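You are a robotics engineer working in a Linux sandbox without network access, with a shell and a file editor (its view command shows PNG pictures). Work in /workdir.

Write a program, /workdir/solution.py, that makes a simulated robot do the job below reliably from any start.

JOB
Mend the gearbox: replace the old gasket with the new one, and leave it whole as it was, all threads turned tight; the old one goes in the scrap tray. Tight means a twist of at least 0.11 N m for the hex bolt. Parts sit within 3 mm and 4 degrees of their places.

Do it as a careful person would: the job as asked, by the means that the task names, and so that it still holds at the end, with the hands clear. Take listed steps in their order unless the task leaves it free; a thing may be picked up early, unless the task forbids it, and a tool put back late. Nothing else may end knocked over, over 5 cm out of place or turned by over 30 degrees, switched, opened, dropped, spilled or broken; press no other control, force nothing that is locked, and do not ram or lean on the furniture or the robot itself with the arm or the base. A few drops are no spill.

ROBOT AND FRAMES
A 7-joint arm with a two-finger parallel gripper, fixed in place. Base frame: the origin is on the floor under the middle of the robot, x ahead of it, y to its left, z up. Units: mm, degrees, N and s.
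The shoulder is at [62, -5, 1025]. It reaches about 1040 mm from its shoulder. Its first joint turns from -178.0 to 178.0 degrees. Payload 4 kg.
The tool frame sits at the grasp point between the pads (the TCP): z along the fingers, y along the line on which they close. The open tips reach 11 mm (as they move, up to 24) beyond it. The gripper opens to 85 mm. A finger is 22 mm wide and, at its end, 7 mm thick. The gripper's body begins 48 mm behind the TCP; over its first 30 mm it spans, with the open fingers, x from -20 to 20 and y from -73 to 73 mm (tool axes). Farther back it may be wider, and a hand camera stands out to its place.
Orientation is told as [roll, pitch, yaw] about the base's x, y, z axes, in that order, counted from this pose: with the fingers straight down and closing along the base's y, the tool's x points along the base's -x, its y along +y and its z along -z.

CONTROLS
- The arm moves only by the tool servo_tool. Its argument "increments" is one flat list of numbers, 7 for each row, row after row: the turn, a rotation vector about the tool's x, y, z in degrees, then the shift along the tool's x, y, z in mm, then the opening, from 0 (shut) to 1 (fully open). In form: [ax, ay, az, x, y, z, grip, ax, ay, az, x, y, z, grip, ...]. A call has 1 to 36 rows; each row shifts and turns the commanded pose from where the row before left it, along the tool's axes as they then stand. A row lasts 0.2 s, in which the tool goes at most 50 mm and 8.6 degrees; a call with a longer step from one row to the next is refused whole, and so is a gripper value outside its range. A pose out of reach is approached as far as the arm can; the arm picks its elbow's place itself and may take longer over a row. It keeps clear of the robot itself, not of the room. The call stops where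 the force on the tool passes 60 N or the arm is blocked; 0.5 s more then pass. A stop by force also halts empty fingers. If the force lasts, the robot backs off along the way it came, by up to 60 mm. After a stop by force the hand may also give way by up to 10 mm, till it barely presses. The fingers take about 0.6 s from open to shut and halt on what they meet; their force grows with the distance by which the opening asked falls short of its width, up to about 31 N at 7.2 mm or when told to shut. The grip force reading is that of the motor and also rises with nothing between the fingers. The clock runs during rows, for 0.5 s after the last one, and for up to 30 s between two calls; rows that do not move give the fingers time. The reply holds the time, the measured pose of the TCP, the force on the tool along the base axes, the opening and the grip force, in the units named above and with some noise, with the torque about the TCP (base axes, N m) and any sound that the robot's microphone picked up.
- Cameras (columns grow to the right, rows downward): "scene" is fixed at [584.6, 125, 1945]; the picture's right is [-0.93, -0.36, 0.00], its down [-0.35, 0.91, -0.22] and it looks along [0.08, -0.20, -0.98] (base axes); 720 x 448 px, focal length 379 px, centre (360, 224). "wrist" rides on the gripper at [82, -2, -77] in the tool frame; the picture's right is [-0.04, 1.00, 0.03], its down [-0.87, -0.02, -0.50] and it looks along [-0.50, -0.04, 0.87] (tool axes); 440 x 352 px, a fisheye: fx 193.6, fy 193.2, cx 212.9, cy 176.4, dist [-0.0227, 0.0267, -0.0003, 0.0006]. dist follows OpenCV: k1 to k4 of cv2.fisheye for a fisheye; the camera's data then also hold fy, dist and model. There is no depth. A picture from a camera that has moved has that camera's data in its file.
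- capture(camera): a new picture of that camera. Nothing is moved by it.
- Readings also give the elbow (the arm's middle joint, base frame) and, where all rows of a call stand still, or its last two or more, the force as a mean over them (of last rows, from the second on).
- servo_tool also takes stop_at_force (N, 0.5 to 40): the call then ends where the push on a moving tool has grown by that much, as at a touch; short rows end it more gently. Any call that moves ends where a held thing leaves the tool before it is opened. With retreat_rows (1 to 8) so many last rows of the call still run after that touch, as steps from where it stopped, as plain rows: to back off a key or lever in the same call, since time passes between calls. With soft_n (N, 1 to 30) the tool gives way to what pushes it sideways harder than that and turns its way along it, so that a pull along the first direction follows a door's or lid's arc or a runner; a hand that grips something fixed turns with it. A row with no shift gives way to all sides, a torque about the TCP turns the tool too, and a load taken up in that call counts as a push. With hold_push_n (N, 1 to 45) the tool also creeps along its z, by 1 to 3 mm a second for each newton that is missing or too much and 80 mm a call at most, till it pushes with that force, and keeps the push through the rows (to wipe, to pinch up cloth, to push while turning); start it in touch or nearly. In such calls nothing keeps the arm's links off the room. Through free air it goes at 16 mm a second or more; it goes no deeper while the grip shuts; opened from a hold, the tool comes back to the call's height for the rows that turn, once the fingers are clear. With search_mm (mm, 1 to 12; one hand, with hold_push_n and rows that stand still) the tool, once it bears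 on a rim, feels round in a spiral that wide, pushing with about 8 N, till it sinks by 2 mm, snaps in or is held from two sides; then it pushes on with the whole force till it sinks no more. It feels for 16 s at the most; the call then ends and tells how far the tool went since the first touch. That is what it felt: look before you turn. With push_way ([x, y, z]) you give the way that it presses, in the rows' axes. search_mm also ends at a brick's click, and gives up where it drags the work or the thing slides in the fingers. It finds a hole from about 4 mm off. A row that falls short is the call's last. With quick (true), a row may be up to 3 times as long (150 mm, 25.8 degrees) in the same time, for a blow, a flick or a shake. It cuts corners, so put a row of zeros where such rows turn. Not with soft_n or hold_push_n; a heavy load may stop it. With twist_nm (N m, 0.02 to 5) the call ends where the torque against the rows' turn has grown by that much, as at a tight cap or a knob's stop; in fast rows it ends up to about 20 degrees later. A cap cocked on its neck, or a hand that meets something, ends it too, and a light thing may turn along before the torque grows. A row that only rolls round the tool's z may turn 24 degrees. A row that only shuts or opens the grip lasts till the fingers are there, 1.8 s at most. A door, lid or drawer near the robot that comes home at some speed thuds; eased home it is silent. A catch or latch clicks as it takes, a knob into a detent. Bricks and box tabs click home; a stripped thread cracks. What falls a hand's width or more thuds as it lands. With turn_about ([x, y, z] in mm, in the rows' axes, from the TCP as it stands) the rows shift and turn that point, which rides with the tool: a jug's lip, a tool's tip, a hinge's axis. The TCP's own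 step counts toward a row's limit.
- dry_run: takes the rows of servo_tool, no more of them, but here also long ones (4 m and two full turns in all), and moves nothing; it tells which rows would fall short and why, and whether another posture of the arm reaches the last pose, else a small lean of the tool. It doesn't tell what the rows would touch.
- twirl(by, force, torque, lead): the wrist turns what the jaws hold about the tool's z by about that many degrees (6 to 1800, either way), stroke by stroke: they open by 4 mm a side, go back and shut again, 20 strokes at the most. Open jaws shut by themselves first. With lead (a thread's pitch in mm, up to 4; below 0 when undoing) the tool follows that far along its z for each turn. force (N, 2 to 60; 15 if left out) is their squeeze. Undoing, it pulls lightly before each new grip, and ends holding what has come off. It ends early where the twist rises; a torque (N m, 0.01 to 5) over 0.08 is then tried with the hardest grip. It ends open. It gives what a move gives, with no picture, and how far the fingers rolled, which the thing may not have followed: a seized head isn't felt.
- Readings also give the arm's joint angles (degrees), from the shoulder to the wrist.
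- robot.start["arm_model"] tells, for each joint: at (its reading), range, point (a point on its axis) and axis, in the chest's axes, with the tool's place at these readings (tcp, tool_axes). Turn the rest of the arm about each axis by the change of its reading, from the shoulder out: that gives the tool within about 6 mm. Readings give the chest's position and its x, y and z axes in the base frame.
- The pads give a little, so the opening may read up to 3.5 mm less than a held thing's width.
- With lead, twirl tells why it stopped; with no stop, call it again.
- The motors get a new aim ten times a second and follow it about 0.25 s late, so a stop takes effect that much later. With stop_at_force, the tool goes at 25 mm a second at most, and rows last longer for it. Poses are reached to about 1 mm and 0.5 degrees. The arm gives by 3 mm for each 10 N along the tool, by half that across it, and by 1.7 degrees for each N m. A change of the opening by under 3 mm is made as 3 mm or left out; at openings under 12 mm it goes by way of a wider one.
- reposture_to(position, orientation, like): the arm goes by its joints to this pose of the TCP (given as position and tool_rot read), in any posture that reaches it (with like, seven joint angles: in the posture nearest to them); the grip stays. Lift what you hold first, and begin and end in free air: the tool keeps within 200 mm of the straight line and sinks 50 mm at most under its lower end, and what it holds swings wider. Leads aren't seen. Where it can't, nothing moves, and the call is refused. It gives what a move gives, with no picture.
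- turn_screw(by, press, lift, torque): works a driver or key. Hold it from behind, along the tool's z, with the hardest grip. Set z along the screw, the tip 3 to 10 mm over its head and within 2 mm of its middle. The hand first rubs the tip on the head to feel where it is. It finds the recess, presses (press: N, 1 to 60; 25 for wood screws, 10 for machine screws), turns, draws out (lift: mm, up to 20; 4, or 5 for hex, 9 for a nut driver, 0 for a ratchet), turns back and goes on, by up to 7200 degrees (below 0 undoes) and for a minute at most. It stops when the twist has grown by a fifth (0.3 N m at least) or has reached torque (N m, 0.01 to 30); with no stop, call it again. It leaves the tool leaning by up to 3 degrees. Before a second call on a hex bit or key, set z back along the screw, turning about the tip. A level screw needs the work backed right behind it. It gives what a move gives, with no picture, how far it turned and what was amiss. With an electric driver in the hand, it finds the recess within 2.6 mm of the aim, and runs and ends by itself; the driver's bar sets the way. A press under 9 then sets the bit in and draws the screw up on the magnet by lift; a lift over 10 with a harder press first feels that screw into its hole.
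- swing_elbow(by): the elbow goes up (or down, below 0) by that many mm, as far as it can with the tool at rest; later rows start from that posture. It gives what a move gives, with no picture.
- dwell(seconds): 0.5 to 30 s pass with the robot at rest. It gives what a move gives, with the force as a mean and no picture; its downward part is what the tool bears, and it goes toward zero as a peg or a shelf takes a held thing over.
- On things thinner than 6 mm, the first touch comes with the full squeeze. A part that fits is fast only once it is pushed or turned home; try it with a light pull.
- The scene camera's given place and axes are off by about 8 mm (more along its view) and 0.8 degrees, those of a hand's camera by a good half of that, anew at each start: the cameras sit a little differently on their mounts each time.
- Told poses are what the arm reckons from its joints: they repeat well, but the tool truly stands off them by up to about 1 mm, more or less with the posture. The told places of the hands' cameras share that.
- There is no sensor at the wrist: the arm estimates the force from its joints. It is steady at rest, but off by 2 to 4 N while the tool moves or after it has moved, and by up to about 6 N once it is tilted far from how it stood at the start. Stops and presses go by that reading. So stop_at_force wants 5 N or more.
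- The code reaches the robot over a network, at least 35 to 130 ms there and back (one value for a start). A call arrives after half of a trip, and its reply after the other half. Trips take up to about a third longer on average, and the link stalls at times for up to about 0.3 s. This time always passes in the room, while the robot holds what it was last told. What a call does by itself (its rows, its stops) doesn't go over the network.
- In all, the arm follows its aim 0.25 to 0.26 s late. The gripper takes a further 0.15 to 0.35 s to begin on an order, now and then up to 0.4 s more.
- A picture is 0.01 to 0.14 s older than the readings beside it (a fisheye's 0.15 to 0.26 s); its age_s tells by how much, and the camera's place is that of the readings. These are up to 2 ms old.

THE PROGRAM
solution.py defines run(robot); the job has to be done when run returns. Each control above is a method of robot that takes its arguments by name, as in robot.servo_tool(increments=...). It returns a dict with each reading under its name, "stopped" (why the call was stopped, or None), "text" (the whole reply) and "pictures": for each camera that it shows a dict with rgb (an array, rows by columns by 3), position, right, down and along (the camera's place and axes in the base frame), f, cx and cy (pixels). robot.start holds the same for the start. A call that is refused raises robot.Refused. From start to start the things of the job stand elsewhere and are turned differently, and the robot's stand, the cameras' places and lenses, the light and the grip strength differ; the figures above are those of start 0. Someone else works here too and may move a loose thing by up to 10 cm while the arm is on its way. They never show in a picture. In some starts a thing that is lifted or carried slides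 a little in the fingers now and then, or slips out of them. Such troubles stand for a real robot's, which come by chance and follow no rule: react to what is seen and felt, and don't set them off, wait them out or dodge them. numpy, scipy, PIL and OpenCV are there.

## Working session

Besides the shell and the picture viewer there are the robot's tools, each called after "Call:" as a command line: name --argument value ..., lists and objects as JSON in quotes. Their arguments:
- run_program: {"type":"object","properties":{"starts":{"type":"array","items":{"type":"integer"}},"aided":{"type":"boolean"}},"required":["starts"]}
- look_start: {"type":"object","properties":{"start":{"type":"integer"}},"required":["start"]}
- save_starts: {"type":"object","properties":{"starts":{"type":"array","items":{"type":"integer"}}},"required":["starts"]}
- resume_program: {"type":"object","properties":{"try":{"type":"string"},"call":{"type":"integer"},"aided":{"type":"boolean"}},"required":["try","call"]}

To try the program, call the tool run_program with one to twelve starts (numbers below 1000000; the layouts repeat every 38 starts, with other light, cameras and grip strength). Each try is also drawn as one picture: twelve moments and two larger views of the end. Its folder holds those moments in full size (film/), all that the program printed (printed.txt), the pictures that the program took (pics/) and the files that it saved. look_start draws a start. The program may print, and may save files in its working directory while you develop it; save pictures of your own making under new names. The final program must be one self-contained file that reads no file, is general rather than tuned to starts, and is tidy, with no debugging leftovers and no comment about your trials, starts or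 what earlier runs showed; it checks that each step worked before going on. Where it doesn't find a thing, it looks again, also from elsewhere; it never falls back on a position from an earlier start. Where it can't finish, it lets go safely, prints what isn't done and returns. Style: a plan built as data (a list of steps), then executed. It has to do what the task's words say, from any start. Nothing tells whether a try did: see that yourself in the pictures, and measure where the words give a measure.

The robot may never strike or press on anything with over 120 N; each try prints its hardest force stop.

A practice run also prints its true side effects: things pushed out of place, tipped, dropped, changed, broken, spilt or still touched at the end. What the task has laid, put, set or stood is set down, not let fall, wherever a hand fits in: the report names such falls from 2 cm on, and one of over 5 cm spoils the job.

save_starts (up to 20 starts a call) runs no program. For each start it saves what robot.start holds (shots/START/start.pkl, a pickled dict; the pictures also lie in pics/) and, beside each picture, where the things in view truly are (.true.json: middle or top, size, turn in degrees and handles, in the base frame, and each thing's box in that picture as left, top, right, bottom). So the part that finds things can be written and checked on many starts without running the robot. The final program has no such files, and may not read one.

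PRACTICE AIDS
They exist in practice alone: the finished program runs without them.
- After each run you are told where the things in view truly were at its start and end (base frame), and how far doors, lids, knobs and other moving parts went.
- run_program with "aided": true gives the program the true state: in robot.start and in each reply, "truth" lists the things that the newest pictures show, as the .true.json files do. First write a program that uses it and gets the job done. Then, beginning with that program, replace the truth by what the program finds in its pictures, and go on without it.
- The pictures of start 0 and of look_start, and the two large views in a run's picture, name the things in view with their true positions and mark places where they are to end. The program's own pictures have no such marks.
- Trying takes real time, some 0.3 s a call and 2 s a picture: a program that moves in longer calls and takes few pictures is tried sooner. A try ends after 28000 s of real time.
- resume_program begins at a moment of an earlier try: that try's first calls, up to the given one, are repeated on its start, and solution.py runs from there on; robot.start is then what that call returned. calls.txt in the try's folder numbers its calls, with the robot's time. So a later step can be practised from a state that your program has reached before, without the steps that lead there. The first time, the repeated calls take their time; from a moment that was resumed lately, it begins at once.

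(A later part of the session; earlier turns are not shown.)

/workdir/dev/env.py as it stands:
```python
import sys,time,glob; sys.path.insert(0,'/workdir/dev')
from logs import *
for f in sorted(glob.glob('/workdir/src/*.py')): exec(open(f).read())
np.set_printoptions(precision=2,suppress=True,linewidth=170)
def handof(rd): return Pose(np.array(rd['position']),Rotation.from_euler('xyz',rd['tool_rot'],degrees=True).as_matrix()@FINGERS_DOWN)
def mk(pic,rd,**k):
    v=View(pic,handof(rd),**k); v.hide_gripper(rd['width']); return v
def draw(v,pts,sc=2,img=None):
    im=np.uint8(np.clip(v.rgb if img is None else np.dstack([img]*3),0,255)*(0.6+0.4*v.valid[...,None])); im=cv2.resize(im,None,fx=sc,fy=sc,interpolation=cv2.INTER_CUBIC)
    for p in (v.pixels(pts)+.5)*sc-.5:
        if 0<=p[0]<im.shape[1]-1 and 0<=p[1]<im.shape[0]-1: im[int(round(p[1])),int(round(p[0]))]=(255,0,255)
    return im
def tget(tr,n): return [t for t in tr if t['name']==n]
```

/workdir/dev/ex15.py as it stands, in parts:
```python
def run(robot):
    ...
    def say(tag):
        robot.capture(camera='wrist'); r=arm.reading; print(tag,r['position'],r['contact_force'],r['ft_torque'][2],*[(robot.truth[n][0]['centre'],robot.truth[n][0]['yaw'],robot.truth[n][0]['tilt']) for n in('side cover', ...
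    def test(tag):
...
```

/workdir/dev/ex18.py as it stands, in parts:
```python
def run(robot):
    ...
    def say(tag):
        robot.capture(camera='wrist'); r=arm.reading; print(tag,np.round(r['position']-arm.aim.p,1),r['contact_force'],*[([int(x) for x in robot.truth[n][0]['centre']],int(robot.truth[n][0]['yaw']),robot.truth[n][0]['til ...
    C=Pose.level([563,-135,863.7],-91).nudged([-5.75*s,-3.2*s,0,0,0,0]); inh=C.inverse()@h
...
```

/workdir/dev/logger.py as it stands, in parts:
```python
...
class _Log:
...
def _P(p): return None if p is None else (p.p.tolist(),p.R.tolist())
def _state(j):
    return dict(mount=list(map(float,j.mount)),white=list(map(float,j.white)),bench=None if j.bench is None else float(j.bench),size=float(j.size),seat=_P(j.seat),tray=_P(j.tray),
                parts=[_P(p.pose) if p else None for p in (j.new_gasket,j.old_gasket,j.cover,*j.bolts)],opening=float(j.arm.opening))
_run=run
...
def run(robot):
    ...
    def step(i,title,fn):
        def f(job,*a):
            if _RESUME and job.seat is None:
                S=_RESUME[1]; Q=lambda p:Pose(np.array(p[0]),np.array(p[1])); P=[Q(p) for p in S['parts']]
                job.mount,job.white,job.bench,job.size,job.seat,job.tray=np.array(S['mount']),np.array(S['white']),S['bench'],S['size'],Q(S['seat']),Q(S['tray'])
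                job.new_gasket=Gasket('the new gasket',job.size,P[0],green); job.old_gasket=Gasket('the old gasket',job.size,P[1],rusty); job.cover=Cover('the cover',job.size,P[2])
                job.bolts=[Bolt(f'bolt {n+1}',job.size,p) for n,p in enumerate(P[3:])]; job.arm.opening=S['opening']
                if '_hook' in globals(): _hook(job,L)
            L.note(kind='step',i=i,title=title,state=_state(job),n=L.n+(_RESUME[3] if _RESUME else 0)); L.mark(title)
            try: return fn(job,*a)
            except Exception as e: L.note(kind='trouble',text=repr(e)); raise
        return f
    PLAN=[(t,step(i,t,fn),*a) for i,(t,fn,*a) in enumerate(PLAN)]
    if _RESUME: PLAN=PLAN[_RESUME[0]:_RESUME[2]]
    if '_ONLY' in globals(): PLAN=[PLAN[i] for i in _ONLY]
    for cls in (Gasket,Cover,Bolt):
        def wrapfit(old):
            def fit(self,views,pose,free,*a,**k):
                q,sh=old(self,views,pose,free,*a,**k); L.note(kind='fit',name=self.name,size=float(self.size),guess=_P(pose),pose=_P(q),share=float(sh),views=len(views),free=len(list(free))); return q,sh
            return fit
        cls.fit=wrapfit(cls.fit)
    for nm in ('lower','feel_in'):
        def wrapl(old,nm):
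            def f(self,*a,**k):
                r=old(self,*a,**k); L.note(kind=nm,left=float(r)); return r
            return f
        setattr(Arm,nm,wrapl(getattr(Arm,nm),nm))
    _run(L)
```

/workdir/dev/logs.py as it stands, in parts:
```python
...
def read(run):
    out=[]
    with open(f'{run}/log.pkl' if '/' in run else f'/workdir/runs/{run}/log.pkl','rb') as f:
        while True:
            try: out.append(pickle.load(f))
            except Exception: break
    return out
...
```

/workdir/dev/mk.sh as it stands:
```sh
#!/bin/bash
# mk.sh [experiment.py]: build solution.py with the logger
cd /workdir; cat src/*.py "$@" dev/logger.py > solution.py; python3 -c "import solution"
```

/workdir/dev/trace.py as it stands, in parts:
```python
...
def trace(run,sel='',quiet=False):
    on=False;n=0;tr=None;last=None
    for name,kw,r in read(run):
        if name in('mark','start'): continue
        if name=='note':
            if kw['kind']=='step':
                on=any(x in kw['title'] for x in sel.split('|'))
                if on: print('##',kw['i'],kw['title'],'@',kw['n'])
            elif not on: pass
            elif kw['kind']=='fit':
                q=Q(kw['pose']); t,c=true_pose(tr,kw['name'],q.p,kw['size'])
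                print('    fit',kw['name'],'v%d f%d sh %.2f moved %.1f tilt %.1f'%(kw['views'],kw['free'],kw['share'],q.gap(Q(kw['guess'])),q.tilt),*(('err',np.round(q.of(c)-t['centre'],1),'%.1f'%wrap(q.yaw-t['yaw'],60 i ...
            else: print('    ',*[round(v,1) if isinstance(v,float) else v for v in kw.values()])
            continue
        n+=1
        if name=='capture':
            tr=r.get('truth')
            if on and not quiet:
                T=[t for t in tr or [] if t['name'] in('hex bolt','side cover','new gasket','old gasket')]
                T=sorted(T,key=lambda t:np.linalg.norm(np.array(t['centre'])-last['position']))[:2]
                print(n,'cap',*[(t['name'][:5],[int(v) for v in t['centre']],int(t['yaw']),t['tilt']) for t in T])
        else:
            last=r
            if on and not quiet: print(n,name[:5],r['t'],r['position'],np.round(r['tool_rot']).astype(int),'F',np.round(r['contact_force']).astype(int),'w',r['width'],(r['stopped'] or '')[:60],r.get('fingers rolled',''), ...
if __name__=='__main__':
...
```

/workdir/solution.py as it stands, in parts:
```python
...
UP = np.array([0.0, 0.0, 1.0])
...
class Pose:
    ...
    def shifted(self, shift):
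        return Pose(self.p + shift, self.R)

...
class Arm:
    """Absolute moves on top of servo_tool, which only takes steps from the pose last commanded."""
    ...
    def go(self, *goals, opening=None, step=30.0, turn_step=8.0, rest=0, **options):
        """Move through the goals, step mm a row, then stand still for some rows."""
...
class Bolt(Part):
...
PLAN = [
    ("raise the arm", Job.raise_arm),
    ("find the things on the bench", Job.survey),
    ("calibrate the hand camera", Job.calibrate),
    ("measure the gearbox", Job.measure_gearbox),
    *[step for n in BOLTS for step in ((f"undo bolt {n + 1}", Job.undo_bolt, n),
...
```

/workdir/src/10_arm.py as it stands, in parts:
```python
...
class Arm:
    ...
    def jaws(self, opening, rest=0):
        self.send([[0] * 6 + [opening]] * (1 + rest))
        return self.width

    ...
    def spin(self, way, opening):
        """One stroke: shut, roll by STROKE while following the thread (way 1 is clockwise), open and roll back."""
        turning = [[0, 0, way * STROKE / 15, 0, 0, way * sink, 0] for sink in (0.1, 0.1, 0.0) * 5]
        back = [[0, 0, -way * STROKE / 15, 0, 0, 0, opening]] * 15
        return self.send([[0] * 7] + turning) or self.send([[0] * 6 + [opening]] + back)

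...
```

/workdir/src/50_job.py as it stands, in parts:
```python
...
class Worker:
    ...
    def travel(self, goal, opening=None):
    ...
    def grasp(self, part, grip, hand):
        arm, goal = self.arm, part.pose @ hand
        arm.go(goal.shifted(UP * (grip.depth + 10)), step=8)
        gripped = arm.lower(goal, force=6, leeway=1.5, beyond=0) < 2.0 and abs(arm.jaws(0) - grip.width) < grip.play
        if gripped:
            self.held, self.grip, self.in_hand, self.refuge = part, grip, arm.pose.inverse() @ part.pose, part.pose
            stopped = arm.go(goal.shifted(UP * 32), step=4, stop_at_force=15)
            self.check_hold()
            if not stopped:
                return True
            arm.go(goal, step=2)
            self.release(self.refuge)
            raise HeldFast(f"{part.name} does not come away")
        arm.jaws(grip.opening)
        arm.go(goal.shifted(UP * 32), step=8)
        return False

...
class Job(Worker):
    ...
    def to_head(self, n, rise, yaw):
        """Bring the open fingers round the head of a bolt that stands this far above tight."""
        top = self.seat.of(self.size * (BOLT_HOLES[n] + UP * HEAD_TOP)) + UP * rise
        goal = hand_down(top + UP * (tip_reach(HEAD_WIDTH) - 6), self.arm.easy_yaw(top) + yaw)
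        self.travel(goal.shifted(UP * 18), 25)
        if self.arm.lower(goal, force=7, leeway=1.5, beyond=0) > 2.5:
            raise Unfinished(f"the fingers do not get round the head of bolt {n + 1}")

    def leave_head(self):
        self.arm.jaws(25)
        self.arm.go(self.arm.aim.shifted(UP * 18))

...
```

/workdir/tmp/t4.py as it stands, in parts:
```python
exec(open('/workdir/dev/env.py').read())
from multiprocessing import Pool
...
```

```bash
cd /workdir && for X in "MOUNT_FIRMNESS=np.array([.2,.2,.2,3,3,3])" "MOUNT_FIRMNESS=np.array([.1,.1,.1,1,1,5])" ; do X=$X OMP_NUM_THREADS=1 python3 tmp/t4.py; done
python3 - <<'E'
s=open('dev/logger.py').read()
s=s.replace("parts=[_P(p.pose) if p else None for p in (j.new_gasket,j.old_gasket,j.cover,*j.bolts)]","tray_size=None if j.tray_size is None else list(map(float,j.tray_size)),parts=[_P(p.pose) if p else None for p in (j.new_gasket,j.old_gasket,j.cover)]")
s=s.replace("job.bolts=[Bolt(f'bolt {n+1}',job.size,p) for n,p in enumerate(P[3:])];","job.cover.seat=job.seat; job.tray_size=np.array(S['tray_size']);")
s=s.replace("for cls in (Gasket,Cover,Bolt):","for cls in (Part,):")
s=s.replace("""    for nm in ('lower','feel_in'):""","""    for cls,nm in ((Arm,'lower'),(Arm,'feel_in'),(Gasket,'tab_shows'),(Job,'tray_is_below'),(Job,'old_gasket_is_scrapped'),(Job,'tray_sighted')):""")
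s=s.replace("setattr(Arm,nm,wrapl(getattr(Arm,nm),nm))","setattr(cls,nm,wrapl(getattr(cls,nm),nm))")
open('dev/logger.py','w').write(s)
E
dev/mk.sh
```

```text
mean [ 0.19  0.03 -0.2  -0.08 -0.06] std [0.39 0.77 1.04 0.22 0.35]
mean [ 0.19  0.03 -0.2  -0.08 -0.05] std [0.4  0.77 1.03 0.22 0.35]
```

Call:
run_program --starts '[11,13,14,22,30,33,37,12]' --aided true

```text
start 11: the program ran to its end; ended at 856 s after 206 calls; force stops 0; side effects: none; picture: runs/029_start11/film.png
truly, at the start (base frame, mm): new gasket middle [719.0, 204.0, 808.0], turned -133.0 degrees; side cover middle [667.0, -149.0, 864.0], turned -92.0 degrees; hex bolt middle [627.0, -200.0, 858.0], turned 89.0 degrees; old gasket middle [656.0, -149.0, 843.0], turned -92.0 degrees; scrap top [712.0, -383.0, 794.0], turned -72.0 degrees; bolt block middle [639.0, 35.0, 806.0], turned -68.0 degrees
truly, at the end (base frame, mm): new gasket middle [719.0, 204.0, 808.0], turned -133.0 degrees; side cover middle [668.0, -150.0, 864.0], turned -92.0 degrees; hex bolt middle [625.0, -85.0, 862.0], turned 153.0 degrees; hex bolt middle [627.0, -200.0, 862.0], turned 140.0 degrees; old gasket middle [656.0, -149.0, 843.0], turned -92.0 degrees; scrap top [712.0, -383.0, 794.0], turned -72.0 degrees; bolt block middle [639.0, 35.0, 806.0], turned -68.0 degrees; gasket rest middle [723.0, 205.0, 799.0], turned -119.0 degrees; scrap tray middle [712.0, -383.0, 805.0], turned -72.0 degrees
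truly, parts that move: fuel tap turns from 0 (shut) to 60 (open) degrees: 0.1 at the start, 0.1 to 0.1 on the way, 0.1 at the end; choke lever turns from 0 (shut) to 45 (open) degrees: -0 at the start, -0 to -0 on the way, -0 at the end; throttle lever turns from 0 (shut) to 30 (open) degrees: 0 at the start, 0 to 0 on the way, 0 at the end; ignition switch turns from 0 (shut) to 90 (open) degrees: 0 at the start, 0 to 0 on the way, 0 at the end
Trouble with the step 'take the cover off': the cover does not come away
Trouble with the step 'take the cover off': the cover does not come away
Trouble with the step 'take the cover off': the cover does not come away
Not done: take the cover off

start 13: the program ran to its end; ended at 868 s after 182 calls; force stops 0; side effects: the hand isn't clear of gc bolt4; picture: runs/029_start13/film.png
truly, at the start (base frame, mm): new gasket middle [613.0, 198.0, 812.0], turned -92.0 degrees; side cover middle [564.0, -99.0, 868.0], turned -91.0 degrees; hex bolt middle [604.0, -37.0, 862.0], turned 17.0 degrees; hex bolt middle [521.0, -35.0, 861.0], turned -150.0 degrees; hex bolt middle [596.0, -152.0, 861.0], turned -146.0 degrees; hex bolt middle [524.0, -150.0, 861.0], turned 39.0 degrees; old gasket middle [553.0, -98.0, 847.0], turned -91.0 degrees; scrap top [552.0, -351.0, 798.0], turned -100.0 degrees; scrap tray middle [552.0, -351.0, 810.0], turned -100.0 degrees; bolt block middle [568.0, 35.0, 814.0], turned 78.0 degrees
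truly, at the end (base frame, mm): new gasket middle [613.0, 198.0, 812.0], turned -92.0 degrees; side cover middle [564.0, -99.0, 868.0], turned -91.0 degrees; hex bolt middle [604.0, -37.0, 867.0], turned -144.0 degrees; hex bolt middle [521.0, -35.0, 867.0], turned 96.0 degrees; hex bolt middle [596.0, -152.0, 867.0], turned 84.0 degrees; hex bolt middle [524.0, -150.0, 867.0], turned -96.0 degrees; old gasket middle [553.0, -98.0, 847.0], turned -91.0 degrees; scrap top [552.0, -351.0, 798.0], turned -100.0 degrees; bolt block middle [568.0, 35.0, 814.0], turned 78.0 degrees; scrap tray middle [552.0, -351.0, 810.0], turned -100.0 degrees; gasket rest middle [620.0, 203.0, 803.0], turned -93.0 degrees
truly, parts that move: choke lever turns from 0 (shut) to 45 (open) degrees: -0 at the start, -0 to -0 on the way, -0 at the end; fuel tap turns from 0 (shut) to 60 (open) degrees: 0.1 at the start, 0.1 to 0.1 on the way, 0.1 at the end; throttle lever turns from 0 (shut) to 30 (open) degrees: 0 at the start, 0 to 0 on the way, 0 at the end; ignition switch turns from 0 (shut) to 90 (open) degrees: 0 at the start, 0 to 0 on the way, 0 at the end
Trouble with the step 'take the cover off': the cover does not come away
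Trouble with the step 'take the cover off': bolt 1 does not come off its thread
Trouble with the step 'take the cover off': bolt 2 does not come off its thread
Not done: take the cover off

start 14: the program ran to its end; ended at 979 s after 186 calls; force stops 0; side effects: the hand isn't clear of gc bolt1; picture: runs/029_start14/film.png
truly, at the start (base frame, mm): new gasket middle [655.0, 162.0, 821.0], turned -98.0 degrees; side cover middle [587.0, -142.0, 882.0], turned -96.0 degrees; hex bolt middle [634.0, -80.0, 874.0], turned -96.0 degrees; hex bolt middle [547.0, -71.0, 875.0], turned 128.0 degrees; hex bolt middle [616.0, -200.0, 876.0], turned -108.0 degrees; hex bolt middle [540.0, -193.0, 876.0], turned -136.0 degrees; old gasket middle [575.0, -140.0, 860.0], turned -96.0 degrees; scrap top [616.0, -380.0, 809.0], turned -77.0 degrees; scrap tray middle [616.0, -380.0, 820.0], turned -77.0 degrees; bolt block middle [598.0, -2.0, 820.0], turned -96.0 degrees
truly, at the end (base frame, mm): new gasket middle [655.0, 162.0, 821.0], turned -98.0 degrees; side cover middle [587.0, -142.0, 882.0], turned -96.0 degrees; hex bolt middle [634.0, -80.0, 881.0], turned -88.0 degrees; hex bolt middle [547.0, -71.0, 881.0], turned 33.0 degrees; hex bolt middle [616.0, -200.0, 881.0], turned 145.0 degrees; hex bolt middle [540.0, -193.0, 881.0], turned 77.0 degrees; old gasket middle [575.0, -140.0, 860.0], turned -96.0 degrees; scrap top [616.0, -380.0, 809.0], turned -77.0 degrees; bolt block middle [598.0, -2.0, 820.0], turned -96.0 degrees; gasket rest middle [661.0, 168.0, 812.0], turned -97.0 degrees; scrap tray middle [616.0, -380.0, 820.0], turned -77.0 degrees; fuel tap middle [940.0, 159.0, 968.0], turned to 0.1 degrees (shut 0.0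, open 60.0); choke lever middle [940.0, 159.0, 996.0], turned to -0.0 degrees (shut 0.0, open 45.0); throttle lever middle [993.0, 52.0, 1036.0], turned to 0.0 degrees (shut 0.0, open 30.0)
truly, parts that move: choke lever turns from 0 (shut) to 45 (open) degrees: -0 at the start, -0 to -0 on the way, -0 at the end; fuel tap turns from 0 (shut) to 60 (open) degrees: 0.1 at the start, 0.1 to 0.1 on the way, 0.1 at the end; throttle lever turns from 0 (shut) to 30 (open) degrees: 0 at the start, 0 to 0 on the way, 0 at the end; ignition switch turns from 0 (shut) to 90 (open) degrees: 0 at the start, 0 to 0 on the way, 0 at the end
Trouble with the step 'take the cover off': the cover does not come away
Trouble with the step 'take the cover off': bolt 3 does not come off its thread
Trouble with the step 'take the cover off': bolt 1 does not come off its thread
Not done: take the cover off

start 22: the program ran to its end; ended at 1055 s after 165 calls; force stops 0; side effects: the hand isn't clear of gc bolt1; picture: runs/029_start22/film.png
truly, at the start (base frame, mm): new gasket middle [743.0, 87.0, 823.0], turned 60.0 degrees; side cover middle [650.0, -188.0, 884.0], turned -97.0 degrees; hex bolt middle [699.0, -126.0, 875.0], turned -97.0 degrees; hex bolt middle [611.0, -116.0, 876.0], turned 142.0 degrees; hex bolt middle [678.0, -248.0, 877.0], turned 16.0 degrees; hex bolt middle [601.0, -239.0, 876.0], turned 158.0 degrees; old gasket middle [638.0, -187.0, 862.0], turned -97.0 degrees; scrap top [633.0, -421.0, 809.0], turned -97.0 degrees; bolt block middle [654.0, -24.0, 819.0], turned -107.0 degrees; gasket rest middle [746.0, 90.0, 813.0], turned -98.0 degrees
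truly, at the end (base frame, mm): new gasket middle [743.0, 87.0, 823.0], turned 60.0 degrees; side cover middle [650.0, -188.0, 884.0], turned -97.0 degrees; hex bolt middle [699.0, -126.0, 882.0], turned 149.0 degrees; hex bolt middle [611.0, -116.0, 882.0], turned 88.0 degrees; hex bolt middle [678.0, -248.0, 882.0], turned -41.0 degrees; hex bolt middle [601.0, -239.0, 882.0], turned 143.0 degrees; old gasket middle [637.0, -187.0, 862.0], turned -97.0 degrees; scrap top [633.0, -421.0, 809.0], turned -97.0 degrees; bolt block middle [654.0, -24.0, 819.0], turned -107.0 degrees; gasket rest middle [746.0, 90.0, 813.0], turned -98.0 degrees; scrap tray middle [633.0, -421.0, 820.0], turned -97.0 degrees; fuel tap middle [1008.0, 107.0, 969.0], turned to 0.1 degrees (shut 0.0, open 60.0)
truly, parts that move: fuel tap turns from 0 (shut) to 60 (open) degrees: 0.1 at the start, 0.1 to 0.1 on the way, 0.1 at the end; ignition switch turns from 0 (shut) to 90 (open) degrees: 0 at the start, 0 to 0 on the way, 0 at the end; choke lever turns from 0 (shut) to 45 (open) degrees: -0 at the start, -0 to -0 on the way, -0 at the end
Trouble with the step 'take the cover off': bolt 1 does not come off its thread
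Trouble with the step 'take the cover off': bolt 2 does not come off its thread
Trouble with the step 'take the cover off': bolt 1 does not come off its thread
Not done: take the cover off

start 30: the program ran to its end; ended at 938 s after 209 calls; force stops 0; side effects: none; picture: runs/029_start30/film.png
truly, at the start (base frame, mm): new gasket middle [499.0, 419.0, 812.0], turned 136.0 degrees; side cover middle [569.0, 108.0, 868.0], turned -85.0 degrees; hex bolt middle [601.0, 173.0, 860.0], turned -85.0 degrees; hex bolt middle [519.0, 166.0, 861.0], turned -62.0 degrees; hex bolt middle [607.0, 59.0, 860.0], turned -85.0 degrees; hex bolt middle [535.0, 52.0, 860.0], turned -85.0 degrees; old gasket middle [557.0, 106.0, 847.0], turned -85.0 degrees; scrap top [562.0, -129.0, 798.0], turned -82.0 degrees; scrap tray middle [562.0, -129.0, 810.0], turned -82.0 degrees
truly, at the end (base frame, mm): new gasket middle [499.0, 419.0, 812.0], turned 136.0 degrees; side cover middle [569.0, 108.0, 868.0], turned -85.0 degrees; hex bolt middle [601.0, 173.0, 868.0], turned 59.0 degrees; hex bolt middle [519.0, 166.0, 868.0], turned 60.0 degrees; hex bolt middle [607.0, 59.0, 868.0], turned -72.0 degrees; hex bolt middle [535.0, 52.0, 868.0], turned 48.0 degrees; old gasket middle [558.0, 106.0, 847.0], turned -85.0 degrees; scrap top [562.0, -129.0, 798.0], turned -82.0 degrees; bolt block middle [595.0, 246.0, 810.0], turned -78.0 degrees; gasket rest middle [506.0, 420.0, 803.0], turned -63.0 degrees; scrap tray middle [562.0, -129.0, 810.0], turned -82.0 degrees
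truly, parts that move: fuel tap turns from 0 (shut) to 60 (open) degrees: 0.1 at the start, 0.1 to 0.1 on the way, 0.1 at the end; choke lever turns from 0 (shut) to 45 (open) degrees: -0 at the start, -0 to -0 on the way, -0 at the end; throttle lever turns from 0 (shut) to 30 (open) degrees: 0 at the start, 0 to 0 on the way, 0 at the end
Trouble with the step 'take the cover off': the cover does not come away
Trouble with the step 'take the cover off': the cover does not come away
Trouble with the step 'take the cover off': the cover does not come away
Not done: take the cover off

start 33: the program ran to its end; ended at 867 s after 206 calls; force stops 0; side effects: none; picture: runs/029_start33/film.png
truly, at the start (base frame, mm): new gasket middle [717.0, 208.0, 812.0], turned 94.0 degrees; side cover middle [686.0, -142.0, 870.0], turned -94.0 degrees; hex bolt middle [716.0, -197.0, 863.0], turned -126.0 degrees; hex bolt middle [642.0, -192.0, 862.0], turned -94.0 degrees; old gasket middle [674.0, -141.0, 849.0], turned -94.0 degrees; scrap top [658.0, -389.0, 799.0], turned -94.0 degrees; bolt block middle [713.0, 43.0, 809.0], turned -70.0 degrees; gasket rest middle [712.0, 197.0, 803.0], turned -81.0 degrees
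truly, at the end (base frame, mm): new gasket middle [717.0, 208.0, 812.0], turned 94.0 degrees; side cover middle [686.0, -142.0, 870.0], turned -94.0 degrees; hex bolt middle [645.0, -75.0, 869.0], turned 145.0 degrees; hex bolt middle [642.0, -192.0, 869.0], turned 23.0 degrees; old gasket middle [674.0, -141.0, 849.0], turned -94.0 degrees; scrap top [658.0, -389.0, 799.0], turned -94.0 degrees; bolt block middle [713.0, 43.0, 809.0], turned -70.0 degrees; gasket rest middle [712.0, 197.0, 803.0], turned -81.0 degrees; scrap tray middle [658.0, -389.0, 809.0], turned -94.0 degrees
truly, parts that move: fuel tap turns from 0 (shut) to 60 (open) degrees: 0.1 at the start, 0.1 to 0.1 on the way, 0.1 at the end; choke lever turns from 0 (shut) to 45 (open) degrees: -0 at the start, -0 to -0 on the way, -0 at the end; throttle lever turns from 0 (shut) to 30 (open) degrees: 0 at the start, 0 to 0 on the way, 0 at the end
Trouble with the step 'take the cover off': the cover does not come away
Trouble with the step 'take the cover off': the cover does not come away
Trouble with the step 'take the cover off': the cover does not come away
Not done: take the cover off

start 37: the program ran to its end; ended at 984 s after 207 calls; force stops 0; side effects: none; picture: runs/029_start37/film.png
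truly, at the start (base frame, mm): new gasket middle [779.0, 269.0, 816.0], turned -95.0 degrees; side cover middle [700.0, -12.0, 877.0], turned -93.0 degrees; hex bolt middle [743.0, 51.0, 869.0], turned -93.0 degrees; hex bolt middle [657.0, 55.0, 869.0], turned -93.0 degrees; hex bolt middle [732.0, -69.0, 869.0], turned -93.0 degrees; hex bolt middle [657.0, -65.0, 869.0], turned -93.0 degrees; old gasket middle [688.0, -12.0, 856.0], turned -93.0 degrees; scrap top [676.0, -239.0, 804.0], turned -100.0 degrees
truly, at the end (base frame, mm): new gasket middle [779.0, 269.0, 816.0], turned -95.0 degrees; side cover middle [701.0, -13.0, 877.0], turned -93.0 degrees; hex bolt middle [743.0, 51.0, 875.0], turned 103.0 degrees; hex bolt middle [657.0, 55.0, 875.0], turned 47.0 degrees; hex bolt middle [732.0, -69.0, 875.0], turned 41.0 degrees; hex bolt middle [657.0, -65.0, 875.0], turned -144.0 degrees; old gasket middle [689.0, -12.0, 856.0], turned -93.0 degrees; scrap top [676.0, -239.0, 804.0], turned -100.0 degrees; bolt block middle [746.0, 141.0, 819.0], turned 72.0 degrees; gasket rest middle [780.0, 277.0, 808.0], turned -96.0 degrees; scrap tray middle [676.0, -239.0, 815.0], turned -100.0 degrees
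truly, parts that move: fuel tap turns from 0 (shut) to 60 (open) degrees: 0.1 at the start, 0.1 to 0.1 on the way, 0.1 at the end; choke lever turns from 0 (shut) to 45 (open) degrees: -0 at the start, -0 to -0 on the way, -0 at the end; throttle lever turns from 0 (shut) to 30 (open) degrees: 0 at the start, 0 to 0 on the way, 0 at the end; ignition switch turns from 0 (shut) to 90 (open) degrees: 0 at the start, 0 to 0 on the way, 0 at the end
Trouble with the step 'take the cover off': the cover does not come away
Trouble with the step 'take the cover off': the cover does not come away
Trouble with the step 'take the cover off': the cover does not come away
Not done: take the cover off

start 12: the program ran to its end; ended at 983 s after 166 calls; force stops 0; side effects: none; picture: runs/029_start12/film.png
truly, at the start (base frame, mm): new gasket middle [722.0, 204.0, 817.0], turned -94.0 degrees; side cover middle [709.0, -84.0, 874.0], turned -88.0 degrees; hex bolt middle [746.0, -20.0, 866.0], turned -88.0 degrees; hex bolt middle [662.0, -22.0, 866.0], turned -88.0 degrees; hex bolt middle [744.0, -136.0, 867.0], turned 3.0 degrees; hex bolt middle [670.0, -138.0, 866.0], turned -88.0 degrees; old gasket middle [697.0, -85.0, 853.0], turned -88.0 degrees; scrap top [745.0, -319.0, 803.0], turned -79.0 degrees
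truly, at the end (base frame, mm): new gasket middle [722.0, 204.0, 817.0], turned -94.0 degrees; side cover middle [709.0, -85.0, 874.0], turned -88.0 degrees; hex bolt middle [746.0, -20.0, 871.0], turned 112.0 degrees; hex bolt middle [662.0, -22.0, 871.0], turned -108.0 degrees; hex bolt middle [744.0, -136.0, 871.0], turned -46.0 degrees; hex bolt middle [670.0, -138.0, 871.0], turned -154.0 degrees; old gasket middle [697.0, -84.0, 853.0], turned -89.0 degrees; scrap top [745.0, -319.0, 803.0], turned -79.0 degrees; bolt block middle [685.0, 41.0, 813.0], turned -89.0 degrees; gasket rest middle [726.0, 205.0, 808.0], turned -94.0 degrees; scrap tray middle [745.0, -319.0, 814.0], turned -79.0 degrees; fuel tap middle [1019.0, 260.0, 963.0], turned to 0.1 degrees (shut 0.0, open 60.0); choke lever middle [1019.0, 260.0, 991.0], turned to -0.0 degrees (shut 0.0, open 45.0); throttle lever middle [1086.0, 160.0, 1031.0], turned to 0.0 degrees (shut 0.0, open 30.0)
truly, parts that move: fuel tap turns from 0 (shut) to 60 (open) degrees: 0.1 at the start, 0.1 to 0.1 on the way, 0.1 at the end; choke lever turns from 0 (shut) to 45 (open) degrees: -0 at the start, -0 to -0 on the way, -0 at the end; throttle lever turns from 0 (shut) to 30 (open) degrees: 0 at the start, 0 to 0 on the way, 0 at the end; ignition switch turns from 0 (shut) to 90 (open) degrees: 0 at the start, 0 to 0 on the way, 0 at the end
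Trouble with the step 'take the cover off': bolt 1 does not come off its thread
Trouble with the step 'take the cover off': bolt 2 does not come off its thread
Trouble with the step 'take the cover off': bolt 1 does not come off its thread
Not done: take the cover off
```

```bash
cd /workdir; python3 - <<'E'
exec(open('/workdir/dev/env.py').read())
for st in (11,13,14,22,30,33,37,12):
    n=0;prev=None;k=0;print('start',st)
    for name,kw,r in read(f'029_start{st}'):
        if name in('mark','note','start'): continue
        n+=1
        if name=='capture': tr=r['truth']; continue
        if kw.get('stop_at_force')==15:
            print('  ',n,np.round(np.subtract(r['position'],prev['position']),1),prev['contact_force'],r['contact_force'],r['ft_torque'],r['width'],np.round(r['tool_rot']),r['stopped'][:18],[t['centre'][2]-tget(tr,'side cover')[0]['centre'][2] for t in tget(tr,'hex bolt')])
        if name=='twirl' and st in(13,) and n<125: print('    ',n,r['t'],r['position'],r['width'],r.get('fingers rolled'),(r['stopped'] or '')[:200])
        prev=r
E
```

```text
start 11
   104 [0.1 0.  6.2] [-0.7, -1.1, 1.3] [0.4, -0.3, -2.5] [0.18, -0.15, 0.04] 39.2 [-0.  9. 88.] stopped in row 5:  [-2.0, -2.0, -2.0, -2.0]
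   142 [ 0.2 -0.7  6.1] [-1.8, -1.2, 2.6] [0.1, -0.2, -1.9] [0.12, 0.11, 0.07] 39.6 [-0.  9. 88.] stopped in row 5:  [-2.0, -2.0, -2.0, -2.0]
   180 [ 0.3 -0.8  6.1] [0.1, 1.4, 2.6] [-0.6, 1.9, -2.3] [-0.15, 0.03, -0.04] 39.6 [ 0.  9. 88.] stopped in row 5:  [-2.0, -2.0, -2.0, -2.0]
start 13
     36 135.1 [603.5, -37.3, 908.7] 12.1 -310.0 it has come off its thread and is still held
     54 226.7 [523.3, -151.0, 908.4] 12.1 -310.0 it has come off its thread and is still held
     72 319.9 [595.8, -151.7, 909.4] 12.1 -310.0 it has come off its thread and is still held
     90 410.4 [520.9, -35.3, 908.7] 12.1 -310.0 it has come off its thread and is still held
   105 [0.  0.  0.1] [-0.8, 1.3, 0.9] [0.3, 1.9, 1.8] [-0.15, 0.29, -0.28] 39.8 [ 0.  0. 89.] stopped in row 4:  [-1.0, -1.0, -1.0, -1.0]
     111 463.5 [603.8, -38.0, 909.0] 12.1 -310.0 it has come off its thread and is still held
     117 491.7 [523.5, -150.6, 907.9] 12.5 -310.0 it has come off its thread and is still held
     123 519.1 [596.1, -152.4, 908.9] 12.1 -310.0 it has come off its thread and is still held
   144 [0.1 0.1 0.2] [0.2, 0.3, 0.5] [2.0, 0.2, 0.8] [0.08, 0.65, -0.17] 39.8 [ 0.  0. 89.] stopped in row 4:  [-1.0, -1.0, -1.0, -1.0]
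   166 [0.  0.  0.2] [-1.5, 1.2, 0.1] [-0.8, 0.9, 0.1] [-0.24, -0.49, -0.14] 39.8 [ 0.  0. 89.] stopped in row 4:  [-1.0, -1.0, -1.0, -1.0]
start 14
   104 [0.  0.4 7.5] [0.2, 0.3, 0.5] [0.0, 0.0, -5.1] [-0.15, -0.11, -0.02] 41.8 [-0.  0. 84.] stopped in row 5:  [-1.0, -1.0, -1.0, -1.0]
   142 [-0.2  0.1  7.5] [-0.6, 1.3, 1.9] [0.2, 1.5, -5.6] [-0.35, -0.16, -0.2] 41.8 [-0.  0. 84.] stopped in row 5:  [-1.0, -1.0, -1.0, -1.0]
   176 [-0.2  0.3  6.9] [-1.1, -0.4, 1.6] [-1.0, -0.7, -2.9] [0.03, -0.27, -0.13] 41.8 [ 0.  0. 84.] stopped in row 6:  [-1.0, -1.0, -1.0, -1.0]
start 22
   104 [-0.5 -0.6  7. ] [-0.7, -1.7, -0.6] [-1.1, -0.3, -5.9] [-0.09, -0.2, 0.1] 42.0 [ 0. 13. 84.] stopped in row 6:  [-2.0, -2.0, -2.0, -2.0]
   127 [ 0.2 -0.8  6.5] [-0.3, -0.7, 0.0] [-1.4, -0.4, -4.9] [-0.16, -0.19, 0.2] 42.0 [-0. 13. 83.] stopped in row 5:  [-2.0, -2.0, -2.0, -2.0]
   155 [-0.2 -1.   6.7] [0.1, 1.0, 0.9] [-0.2, 0.6, -5.0] [-0.11, -0.03, 0.18] 42.0 [ 0. 13. 84.] stopped in row 5:  [-2.0, -2.0, -2.0, -2.0]
start 30
   105 [ 0.4 -0.5  7.8] [-0.1, -1.8, 1.4] [1.0, -1.0, -2.6] [0.19, 0.08, -0.02] 39.2 [ 0.  0. 96.] stopped in row 5:  [0.0, 0.0, 0.0, 0.0]
   144 [ 0.  -0.1  7.9] [0.9, -1.8, -0.8] [0.8, -0.9, -3.7] [0.19, 0.06, -0.11] 39.2 [ 0. -0. 96.] stopped in row 5:  [0.0, 0.0, 0.0, 0.0]
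   183 [ 0.2 -0.1  7.9] [1.3, -1.2, 0.8] [1.8, -1.1, -6.2] [0.28, 0.2, -0.1] 39.6 [ 0.  0. 95.] stopped in row 5:  [0.0, 0.0, 0.0, 0.0]
start 33
   104 [-0.2 -0.3  7. ] [1.3, 0.4, 1.2] [2.0, -0.9, -5.0] [0.02, 0.21, -0.18] 40.1 [ 0. 16. 86.] stopped in row 5:  [-1.0, -1.0, -1.0, -1.0]
   142 [ 0.7 -0.3  7.4] [-1.3, -1.2, -1.3] [0.7, 0.5, -3.8] [-0.28, 0.12, -0.17] 40.1 [ 0. 16. 86.] stopped in row 5:  [-1.0, -1.0, -1.0, -1.0]
   180 [-0.2 -0.2  7. ] [1.6, -1.5, -0.8] [1.0, 0.4, -4.7] [-0.26, 0.18, -0.01] 40.1 [ 0. 16. 86.] stopped in row 4:  [-1.0, -1.0, -1.0, -1.0]
start 37
   104 [0.2 0.  5.9] [-1.2, -0.4, 0.9] [-0.9, -0.5, -1.7] [0.15, -0.31, 0.02] 41.2 [-0. 18. 87.] stopped in row 5:  [-2.0, -2.0, -2.0, -2.0]
   142 [ 0.6 -0.9  6.1] [-1.5, -0.8, 0.6] [-2.2, -0.4, -3.9] [0.05, -0.45, 0.14] 40.9 [ 0. 18. 88.] stopped in row 5:  [-2.0, -2.0, -2.0, -2.0]
   181 [-0.7  0.2  5.6] [1.5, 0.0, -0.7] [-2.5, 0.5, -2.0] [0.37, -0.25, 0.29] 41.2 [ 0. 18. 88.] stopped in row 5:  [-2.0, -2.0, -2.0, -2.0]
start 12
   104 [ 0.3 -0.5  5.5] [-2.1, -1.5, 0.1] [-1.3, -1.3, -4.9] [-0.17, 0.0, 0.1] 39.6 [-0. 18. 92.] stopped in row 5:  [-3.0, -3.0, -3.0, -3.0]
   126 [ 0.6 -0.7  5.7] [-0.6, 0.2, -0.9] [-2.0, 0.4, -4.3] [-0.1, 0.09, 0.49] 39.6 [-0. 18. 92.] stopped in row 5:  [-3.0, -3.0, -3.0, -3.0]
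   156 [0.2 0.  4.8] [0.1, 0.3, -1.5] [-1.4, -1.3, -4.0] [-0.07, 0.08, 0.17] 39.6 [ 0. 18. 92.] stopped in row 5:  [-3.0, -3.0, -3.0, -3.0]
```

```bash
cd /workdir && cat > dev/ex19.py <<'E'
def run(robot):
    arm=Arm(robot); arm.opening=0; h=arm.pose
    def say(tag):
        robot.capture(camera='wrist'); r=arm.reading; print(tag,np.round(r['position']-h.p,1),r['contact_force'],r['width'],*[(t['centre'][2],t['tilt']) for n in('side cover','old gasket','hex bolt') for t in robot.truth[n]],r.get('sound',''),(r['stopped'] or '')[:50])
    say('0')
    for k in range(3,34,3): arm.go(h.shifted(UP*k),step=3); say('up%d'%k)
E
dev/mk.sh dev/ex19.py; grep -n -A12 "^grip.*w 40" runs/009_start0/printed.txt | cut -c1-150 | head -20; sed -n '/^def run/,$p' runs/009_start0/solution.py | head -22; python3 dev/trace.py 029_start13 'take the' | cut -c1-190 | sed -n '30,60p'
```

```text
5:grip t 485.5 p [633.5, -37.4, 900.0] r [0.0, 0.1, -175.0] F [-0.2, 0.6, 1.8] T [-0.14, 0.05, -0.11] w 40.0 gf 30.8 q [0.1, 42.7, 7.6, 70.7, -5.6, 66
6-     side cover [635.0, -42.0, 871.0] -85.0 0 [851.0, 891.0]
7-     hex bolt [668.0, 24.0, 870.0] 154.0 0 [849.0, 890.0]
8-     hex bolt [585.0, 17.0, 870.0] -24.0 0 [849.0, 890.0]
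9-     hex bolt [673.0, -93.0, 870.0] 152.0 0 [849.0, 890.0]
10-     hex bolt [600.0, -99.0, 870.0] -30.0 0 [849.0, 890.0]
11-move t 487.3 p [632.9, -36.9, 914.9] r [0.0, 0.0, -175.0] F [1.3, 0.9, -6.5] T [-0.21, 0.2, -0.25] w 40.0 gf 30.3 q [0.1, 41.8, 7.6, 69.6, -5.4, 68
12-     side cover [634.0, -42.0, 886.0] -85.0 0 [865.0, 906.0]
13-     hex bolt [668.0, 24.0, 878.0] 154.0 0 [857.0, 899.0]
14-     hex bolt [584.0, 17.0, 878.0] -24.0 0 [857.0, 898.0]
15-     hex bolt [672.0, -92.0, 878.0] 152.0 0 [857.0, 899.0]
16-     hex bolt [599.0, -99.0, 878.0] -30.0 0 [857.0, 898.0]
17-move t 488.8 p [633.1, -36.7, 950.8] r [0.0, 0.0, -175.0] F [1.6, 2.0, -5.7] T [-0.27, 0.28, -0.15] w 40.0 gf 30.3 q [0.1, 40.1, 7.7, 65.9, -5.1, 7
def run(robot):
    a=Arm(robot); a.note('z',robot.dwell(seconds=0.5)); a.grip=.8
    R=rot(0,0,185)
    a.note('tiny',robot.servo_tool(increments=[0,0,0,0,0,.04,.8]*36))
    a.note('tiny',robot.servo_tool(increments=[0,0,0,0,0,.14,.8]*36))
    a.move([633,-37,900],R,step=10)
    a.setgrip(0); show(a.cap('c0'))
    a.move([633,-37,915],R,step=3); show(a.cap('c1'))
    a.move([633,-37,950],R,step=10); show(a.cap('c2'))
    a.move([765,-37,950],R,step=20)
    a.move([765,-37,870],R,step=20); show(a.cap('c3'))
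    a.move([765,-37,835],R,step=2,stop_at_force=8); show(a.cap('c4'))
    a.setgrip(.8)
    a.move([765,-37,950],R,step=20); show(a.cap('c5'))
    a.setgrip(1)
    c=[635,-43,850]
    look(a,'h0',c,180,25,170)
    look(a,'h1',c,180,-15,150)
    a.move([570,-30,920],R,grip=.45)
    show(a.cap('h2'),['old gasket'])
     lower -0.2
117 twirl 491.7 [523.5, -150.6, 907.9] [  0   0 -38] F [ 0  0 -1] w 12.5 it has come off its thread and is still held -310.0 
118 servo 492.9 [523.5, -150.6, 907.9] [  0   0 -38] F [ 0  0 -1] w 25.4   
119 servo 493.6 [523.0, -150.1, 926.8] [  0   0 -38] F [-1  2 -1] w 25.4   
120 servo 501.4 [588.9, -152.2, 938.7] [ 0  0 46] F [-1  2 -2] w 25.4   
121 servo 503.6 [596.0, -151.8, 921.3] [ 0  0 14] F [-2  1 -1] w 25.4   
122 servo 506.8 [596.6, -152.1, 902.4] [ 0  0 14] F [-1  1  1] w 25.4   
     lower -0.3
123 twirl 519.1 [596.1, -152.4, 908.9] [  0   0 -36] F [ 0  1 -4] w 12.1 it has come off its thread and is still held -310.0 
124 servo 520.3 [596.1, -152.4, 908.9] [  0   0 -36] F [ 0  1 -3] w 25.4   
125 servo 521.0 [595.9, -152.2, 927.2] [  0   0 -36] F [-2  1  0] w 25.4   
126 servo 528.8 [526.1, -45.0, 937.7] [ 0  0 49] F [ 0  0 -1] w 25.4   
127 servo 530.8 [520.2, -35.4, 920.8] [ 0  0 26] F [-1  1  0] w 25.4   
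128 servo 534.0 [520.8, -36.1, 903.3] [ 0  0 26] F [0 0 2] w 25.4   
     lower 0.6
129 twirl 546.3 [520.0, -34.9, 908.8] [  0   0 -24] F [-2  1 -3] w 12.1 it has come off its thread and is still held -310.0 
130 servo 547.5 [520.0, -34.9, 908.8] [  0   0 -24] F [-2  1 -2] w 25.4   
131 servo 548.3 [519.7, -34.7, 927.3] [  0   0 -24] F [ 0  2 -1] w 25.4   
     trouble HeldFast('the cover does not come away')
## 8 take the cover off @ 131
132 servo 556.0 [545.9, -379.0, 990.3] [  0 -10  95] F [ 0  2 -1] w 85.0   
133 servo 556.8 [545.9, -379.0, 990.5] [  0 -10  95] F [ 0  1 -2] w 85.0   
134 cap ('hex b', [524, -150, 867], -94, 0) ('hex b', [596, -152, 867], 84, 0)
135 servo 561.5 [579.4, -352.9, 989.7] [   0  -10 -166] F [-1  2 -2] w 85.0   
136 cap ('hex b', [596, -152, 867], 84, 0) ('hex b', [524, -150, 867], -94, 0)
     tray_sighted 1.0
137 servo 564.9 [712.5, -131.5, 999.6] [  0   1 170] F [ 0 -1  0] w 85.0   
138 cap ('hex b', [596, -152, 867], 84, 0) ('hex b', [604, -37, 867], -85, 0)
139 servo 569.2 [561.2, -93.4, 926.6] [ 0  0 89] F [0 1 1] w 68.2   
140 cap ('side ', [564, -99, 868], -91, 0) ('old g', [553, -98, 847], -91, 0)
    fit the cover v1 f3 sh 0.68 moved 0.4 tilt 0.0 err [-0.2  0.4 -1.8] -0.1 ttilt 0
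```

Call:
resume_program --try "029_start30" --call 104 --aided true

```text
start 30: the program ran to its end; ended at 551 s after 23 calls; force stops 0; side effects: gc cover is still touched; picture: runs/030_start30/film.png
truly, at the start (base frame, mm): new gasket middle [499.0, 419.0, 812.0], turned 136.0 degrees; side cover middle [569.0, 108.0, 868.0], turned -85.0 degrees; hex bolt middle [601.0, 173.0, 860.0], turned -85.0 degrees; hex bolt middle [519.0, 166.0, 861.0], turned -62.0 degrees; hex bolt middle [607.0, 59.0, 860.0], turned -85.0 degrees; hex bolt middle [535.0, 52.0, 860.0], turned -85.0 degrees; old gasket middle [557.0, 106.0, 847.0], turned -85.0 degrees; scrap top [562.0, -129.0, 798.0], turned -82.0 degrees; scrap tray middle [562.0, -129.0, 810.0], turned -82.0 degrees
truly, at the end (base frame, mm): new gasket middle [499.0, 419.0, 812.0], turned 136.0 degrees; side cover middle [569.0, 107.0, 901.0], turned -85.0 degrees; hex bolt middle [606.0, 58.0, 898.0], turned -145.0 degrees; hex bolt middle [535.0, 51.0, 898.0], turned -142.0 degrees; old gasket middle [557.0, 104.0, 880.0], turned -85.0 degrees; scrap top [562.0, -129.0, 798.0], turned -82.0 degrees; bolt block middle [595.0, 246.0, 810.0], turned -78.0 degrees; scrap tray middle [562.0, -129.0, 810.0], turned -82.0 degrees; gasket rest middle [506.0, 420.0, 803.0], turned -63.0 degrees
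truly, parts that move: fuel tap turns from 0 (shut) to 60 (open) degrees: 0.1 at the start, 0.1 to 0.1 on the way, 0.1 at the end; choke lever turns from 0 (shut) to 45 (open) degrees: -0 at the start, -0 to -0 on the way, -0 at the end; throttle lever turns from 0 (shut) to 30 (open) degrees: 0 at the start, 0 to 0 on the way, 0 at the end
0 [0. 0. 0.] [-0.1, -1.8, 1.4] 39.6 (868.0, 0) (847.0, 0) (868.0, 0) (868.0, 0) (868.0, 0) (868.0, 0)  
up3 [ 0.1 -0.1  0.1] [1.1, -2.0, -2.7] 39.6 (868.0, 0) (848.0, 0) (868.0, 0) (868.0, 0) (868.0, 0) (868.0, 0)  
up6 [0.3 0.2 5.5] [0.2, -2.6, -4.3] 39.6 (873.0, 0) (853.0, 0) (868.0, 0) (868.0, 0) (868.0, 0) (868.0, 0)  
up9 [0.  0.  7.3] [3.0, -0.8, -9.5] 39.6 (875.0, 0) (855.0, 0) (868.0, 0) (868.0, 0) (868.0, 0) (868.0, 0)  
up12 [ 0.1  1.6 12.2] [-0.3, -0.3, -6.2] 39.6 (880.0, 5) (860.0, 5) (868.0, 0) (868.0, 0) (877.0, 5) (877.0, 5)  
up15 [-0.7  0.4 13.8] [0.9, -2.4, -3.0] 39.6 (881.0, 5) (861.0, 5) (868.0, 5) (868.0, 4) (879.0, 5) (879.0, 5)  
up18 [ 0.4  0.3 19.4] [0.4, -1.6, -4.9] 39.6 (887.0, 5) (867.0, 5) (874.0, 5) (873.0, 5) (885.0, 5) (884.0, 5)  
up21 [-0.3  0.1 21.1] [0.3, -1.5, -4.7] 39.6 (889.0, 5) (868.0, 5) (875.0, 5) (875.0, 5) (886.0, 5) (886.0, 5)  
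up24 [-0.7 -0.2 24.2] [0.7, -1.4, -5.0] 39.6 (892.0, 5) (871.0, 5) (879.0, 5) (878.0, 5) (889.0, 5) (889.0, 5)  
up27 [-0.1 -0.1 27.3] [0.7, -2.0, -4.0] 39.6 (895.0, 5) (875.0, 5) (882.0, 5) (881.0, 5) (893.0, 5) (892.0, 5)  
up30 [-0.1  0.3 31.2] [0.3, -1.8, -6.1] 39.6 (899.0, 5) (878.0, 5) (885.0, 5) (885.0, 5) (896.0, 5) (896.0, 5)  
up33 [ 0.   0.2 33.4] [1.8, -1.2, -5.5] 39.6 (901.0, 5) (880.0, 5) (888.0, 5) (887.0, 5) (898.0, 5) (898.0, 5)
```

```bash
cd /workdir && sed -n '/^def run/,$p' runs/008_start0/solution.py | head -32; grep -a "twirl\|hex" runs/008_start0/printed.txt | cut -c1-250 | tail -24;  python3 dev/trace.py 029_start13 'take the' | cut -c1-230 | sed -n '61,200p' | grep -A1 -B1 twirl | head -40
```

```text
def run(robot):
    a=Arm(robot)
    r=a.repost([450,0,1100],rot(0,0,180),like=[0,15,0,80,0,85,0])
    a.move([600,-40,1000],rot(0,0,180),grip=.35)
    T=things(a.cap('top'))
    for i in range(8):
        a.note('fw',robot.servo_tool(increments=[0,0,0,20,20,20,.35]*2))
        a.note('bk',robot.servo_tool(increments=[0,0,0,-5,-5,-5,.35]*8+[0,0,0,0,0,0,.35]*3))
    for b in T['hex bolt']:
        x,y,_=b['centre']; top=b['foot_top_z'][1]
        P=np.array([x,y,top+50]); R=rot(0,0,35)
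        a.move(P,R,grip=.3); P[2]=top+16; a.move(P,R,step=10)
        for i in range(8):
            a.note('stroke',robot.servo_tool(increments=[0]*7+[0,0,-12,0,0,-1/25*(i<6),0]*25))
            a.note('return',robot.servo_tool(increments=[0]*6+[.3]+[0,0,12,0,0,0,.3]*25))
        a.move(a.p+[0,0,35]); show(a.cap('b'))
    c=T['side cover'][0]
    a.move([c['centre'][0]-2,c['centre'][1]+6,945],rot(0,0,185),grip=.8)
    show(a.cap('c'))
     hex bolt [668.0, 24.0, 870.0] 154.0 0 [849.0, 890.0]
     hex bolt [585.0, 17.0, 864.0] 89.0 0 [843.0, 884.0]
     hex bolt [673.0, -93.0, 863.0] -85.0 0 [842.0, 884.0]
     hex bolt [599.0, -99.0, 864.0] 83.0 0 [843.0, 884.0]
     hex bolt [585.0, 17.0, 870.0] -24.0 0 [849.0, 890.0]
     hex bolt [673.0, -93.0, 863.0] -85.0 0 [842.0, 884.0]
     hex bolt [599.0, -99.0, 864.0] 83.0 0 [843.0, 884.0]
     hex bolt [668.0, 24.0, 870.0] 154.0 0 [849.0, 890.0]
     hex bolt [585.0, 17.0, 870.0] -24.0 0 [849.0, 890.0]
     hex bolt [673.0, -93.0, 870.0] 152.0 0 [849.0, 890.0]
     hex bolt [599.0, -99.0, 864.0] 83.0 0 [843.0, 884.0]
     hex bolt [585.0, 17.0, 870.0] -24.0 0 [849.0, 890.0]
     hex bolt [600.0, -99.0, 870.0] -30.0 0 [849.0, 890.0]
     hex bolt [668.0, 24.0, 870.0] 154.0 0 [849.0, 890.0]
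     hex bolt [673.0, -93.0, 870.0] 152.0 0 [849.0, 890.0]
     lower -0.5
150 twirl 627.6 [603.1, -37.1, 903.9] [   0    0 -171] F [ 0  1 -2] w 19.5 it turns too hard, or the strokes slip, at about 0.29 N m -323.0 
151 twirl 651.3 [603.6, -36.5, 903.9] [   0    0 -112] F [1 1 0] w 21.4 it turns too hard, or the strokes slip, at about 0.29 N m -98.0 
152 twirl 695.0 [603.6, -36.5, 904.4] [ 0  0 66] F [0 1 1] w 21.4 it turns too hard, or the strokes slip, at about 0.29 N m -217.0 
153 servo 696.3 [603.6, -36.5, 904.4] [ 0  0 66] F [0 1 1] w 25.0   
--
     lower 0.4
172 twirl 743.5 [603.8, -37.7, 908.5] [  0   0 -24] F [-1  1 -2] w 12.1 it has come off its thread and is still held -310.0 
173 servo 744.7 [603.8, -37.7, 908.5] [  0   0 -24] F [-1  1 -2] w 25.4   
--
     lower -0.6
178 twirl 781.5 [522.9, -149.2, 902.2] [  0   0 118] F [-1  0  1] w 20.7 it turns too hard, or the strokes slip, at about 0.26 N m -87.0 
179 twirl 824.0 [523.0, -150.0, 904.0] [   1    0 -172] F [ 0  1 -1] w 21.1 it turns too hard, or the strokes slip, at about 0.30 N m -348.0 
180 twirl 865.5 [522.9, -150.1, 904.7] [   1    0 -172] F [ 0  2 -1] w 21.1 it turns too hard, or the strokes slip, at about 0.29 N m -278.0 
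181 servo 866.8 [522.9, -150.1, 904.7] [   1    0 -172] F [ 0  2 -1] w 25.4   
```

```bash
cd /workdir && cat > dev/res.py <<'E'
"""res.py RUN step_index [end_index]: writes tmp/res.py with the job's state at that step"""
exec(open('/workdir/dev/env.py').read())
run,i=sys.argv[1],int(sys.argv[2]); end=int(sys.argv[3]) if len(sys.argv)>3 else 99
kw=[kw for n,kw,r in read(run) if n=='note' and kw['kind']=='step' and kw['i']==i][0]
open('/workdir/tmp/res.py','w').write(f"\n_RESUME=({i},{kw['state']!r},{end},{kw['n']})\n")
print(kw['title'],'call',kw['n'])
E
python3 dev/res.py 029_start30 8 9
cat > dev/ex20.py <<'E'
def _test(job):
    arm=job.arm; robot=arm.robot; h=arm.pose
    def say(tag):
        robot.capture(camera='wrist'); r=arm.reading; print(tag,np.round(r['position']-h.p,1),r['contact_force'],r['ft_torque'][2],r['width'],*[(int(t['centre'][2]),int(t['yaw']),t['tilt']) for n in('side cover','hex bolt') for t in robot.truth[n]],r.get('sound',''),(r['stopped'] or '')[:50])
    arm.jaws(68); arm.go(h.shifted(UP*40)); say('0')
    for n in range(4):
        job.to_head(n,7,-150); arm.spin(-1,25); job.leave_head(); say('spun')
    job.travel(h.shifted(UP*30),68); arm.go(h,step=4); arm.jaws(0); say('grip')
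    arm.go(h.shifted(UP*32),step=4,stop_at_force=10); say('up')
PLAN[8]=('test',_test)
E
dev/mk.sh tmp/res.py dev/ex20.py
```

```text
take the cover off call 92
```

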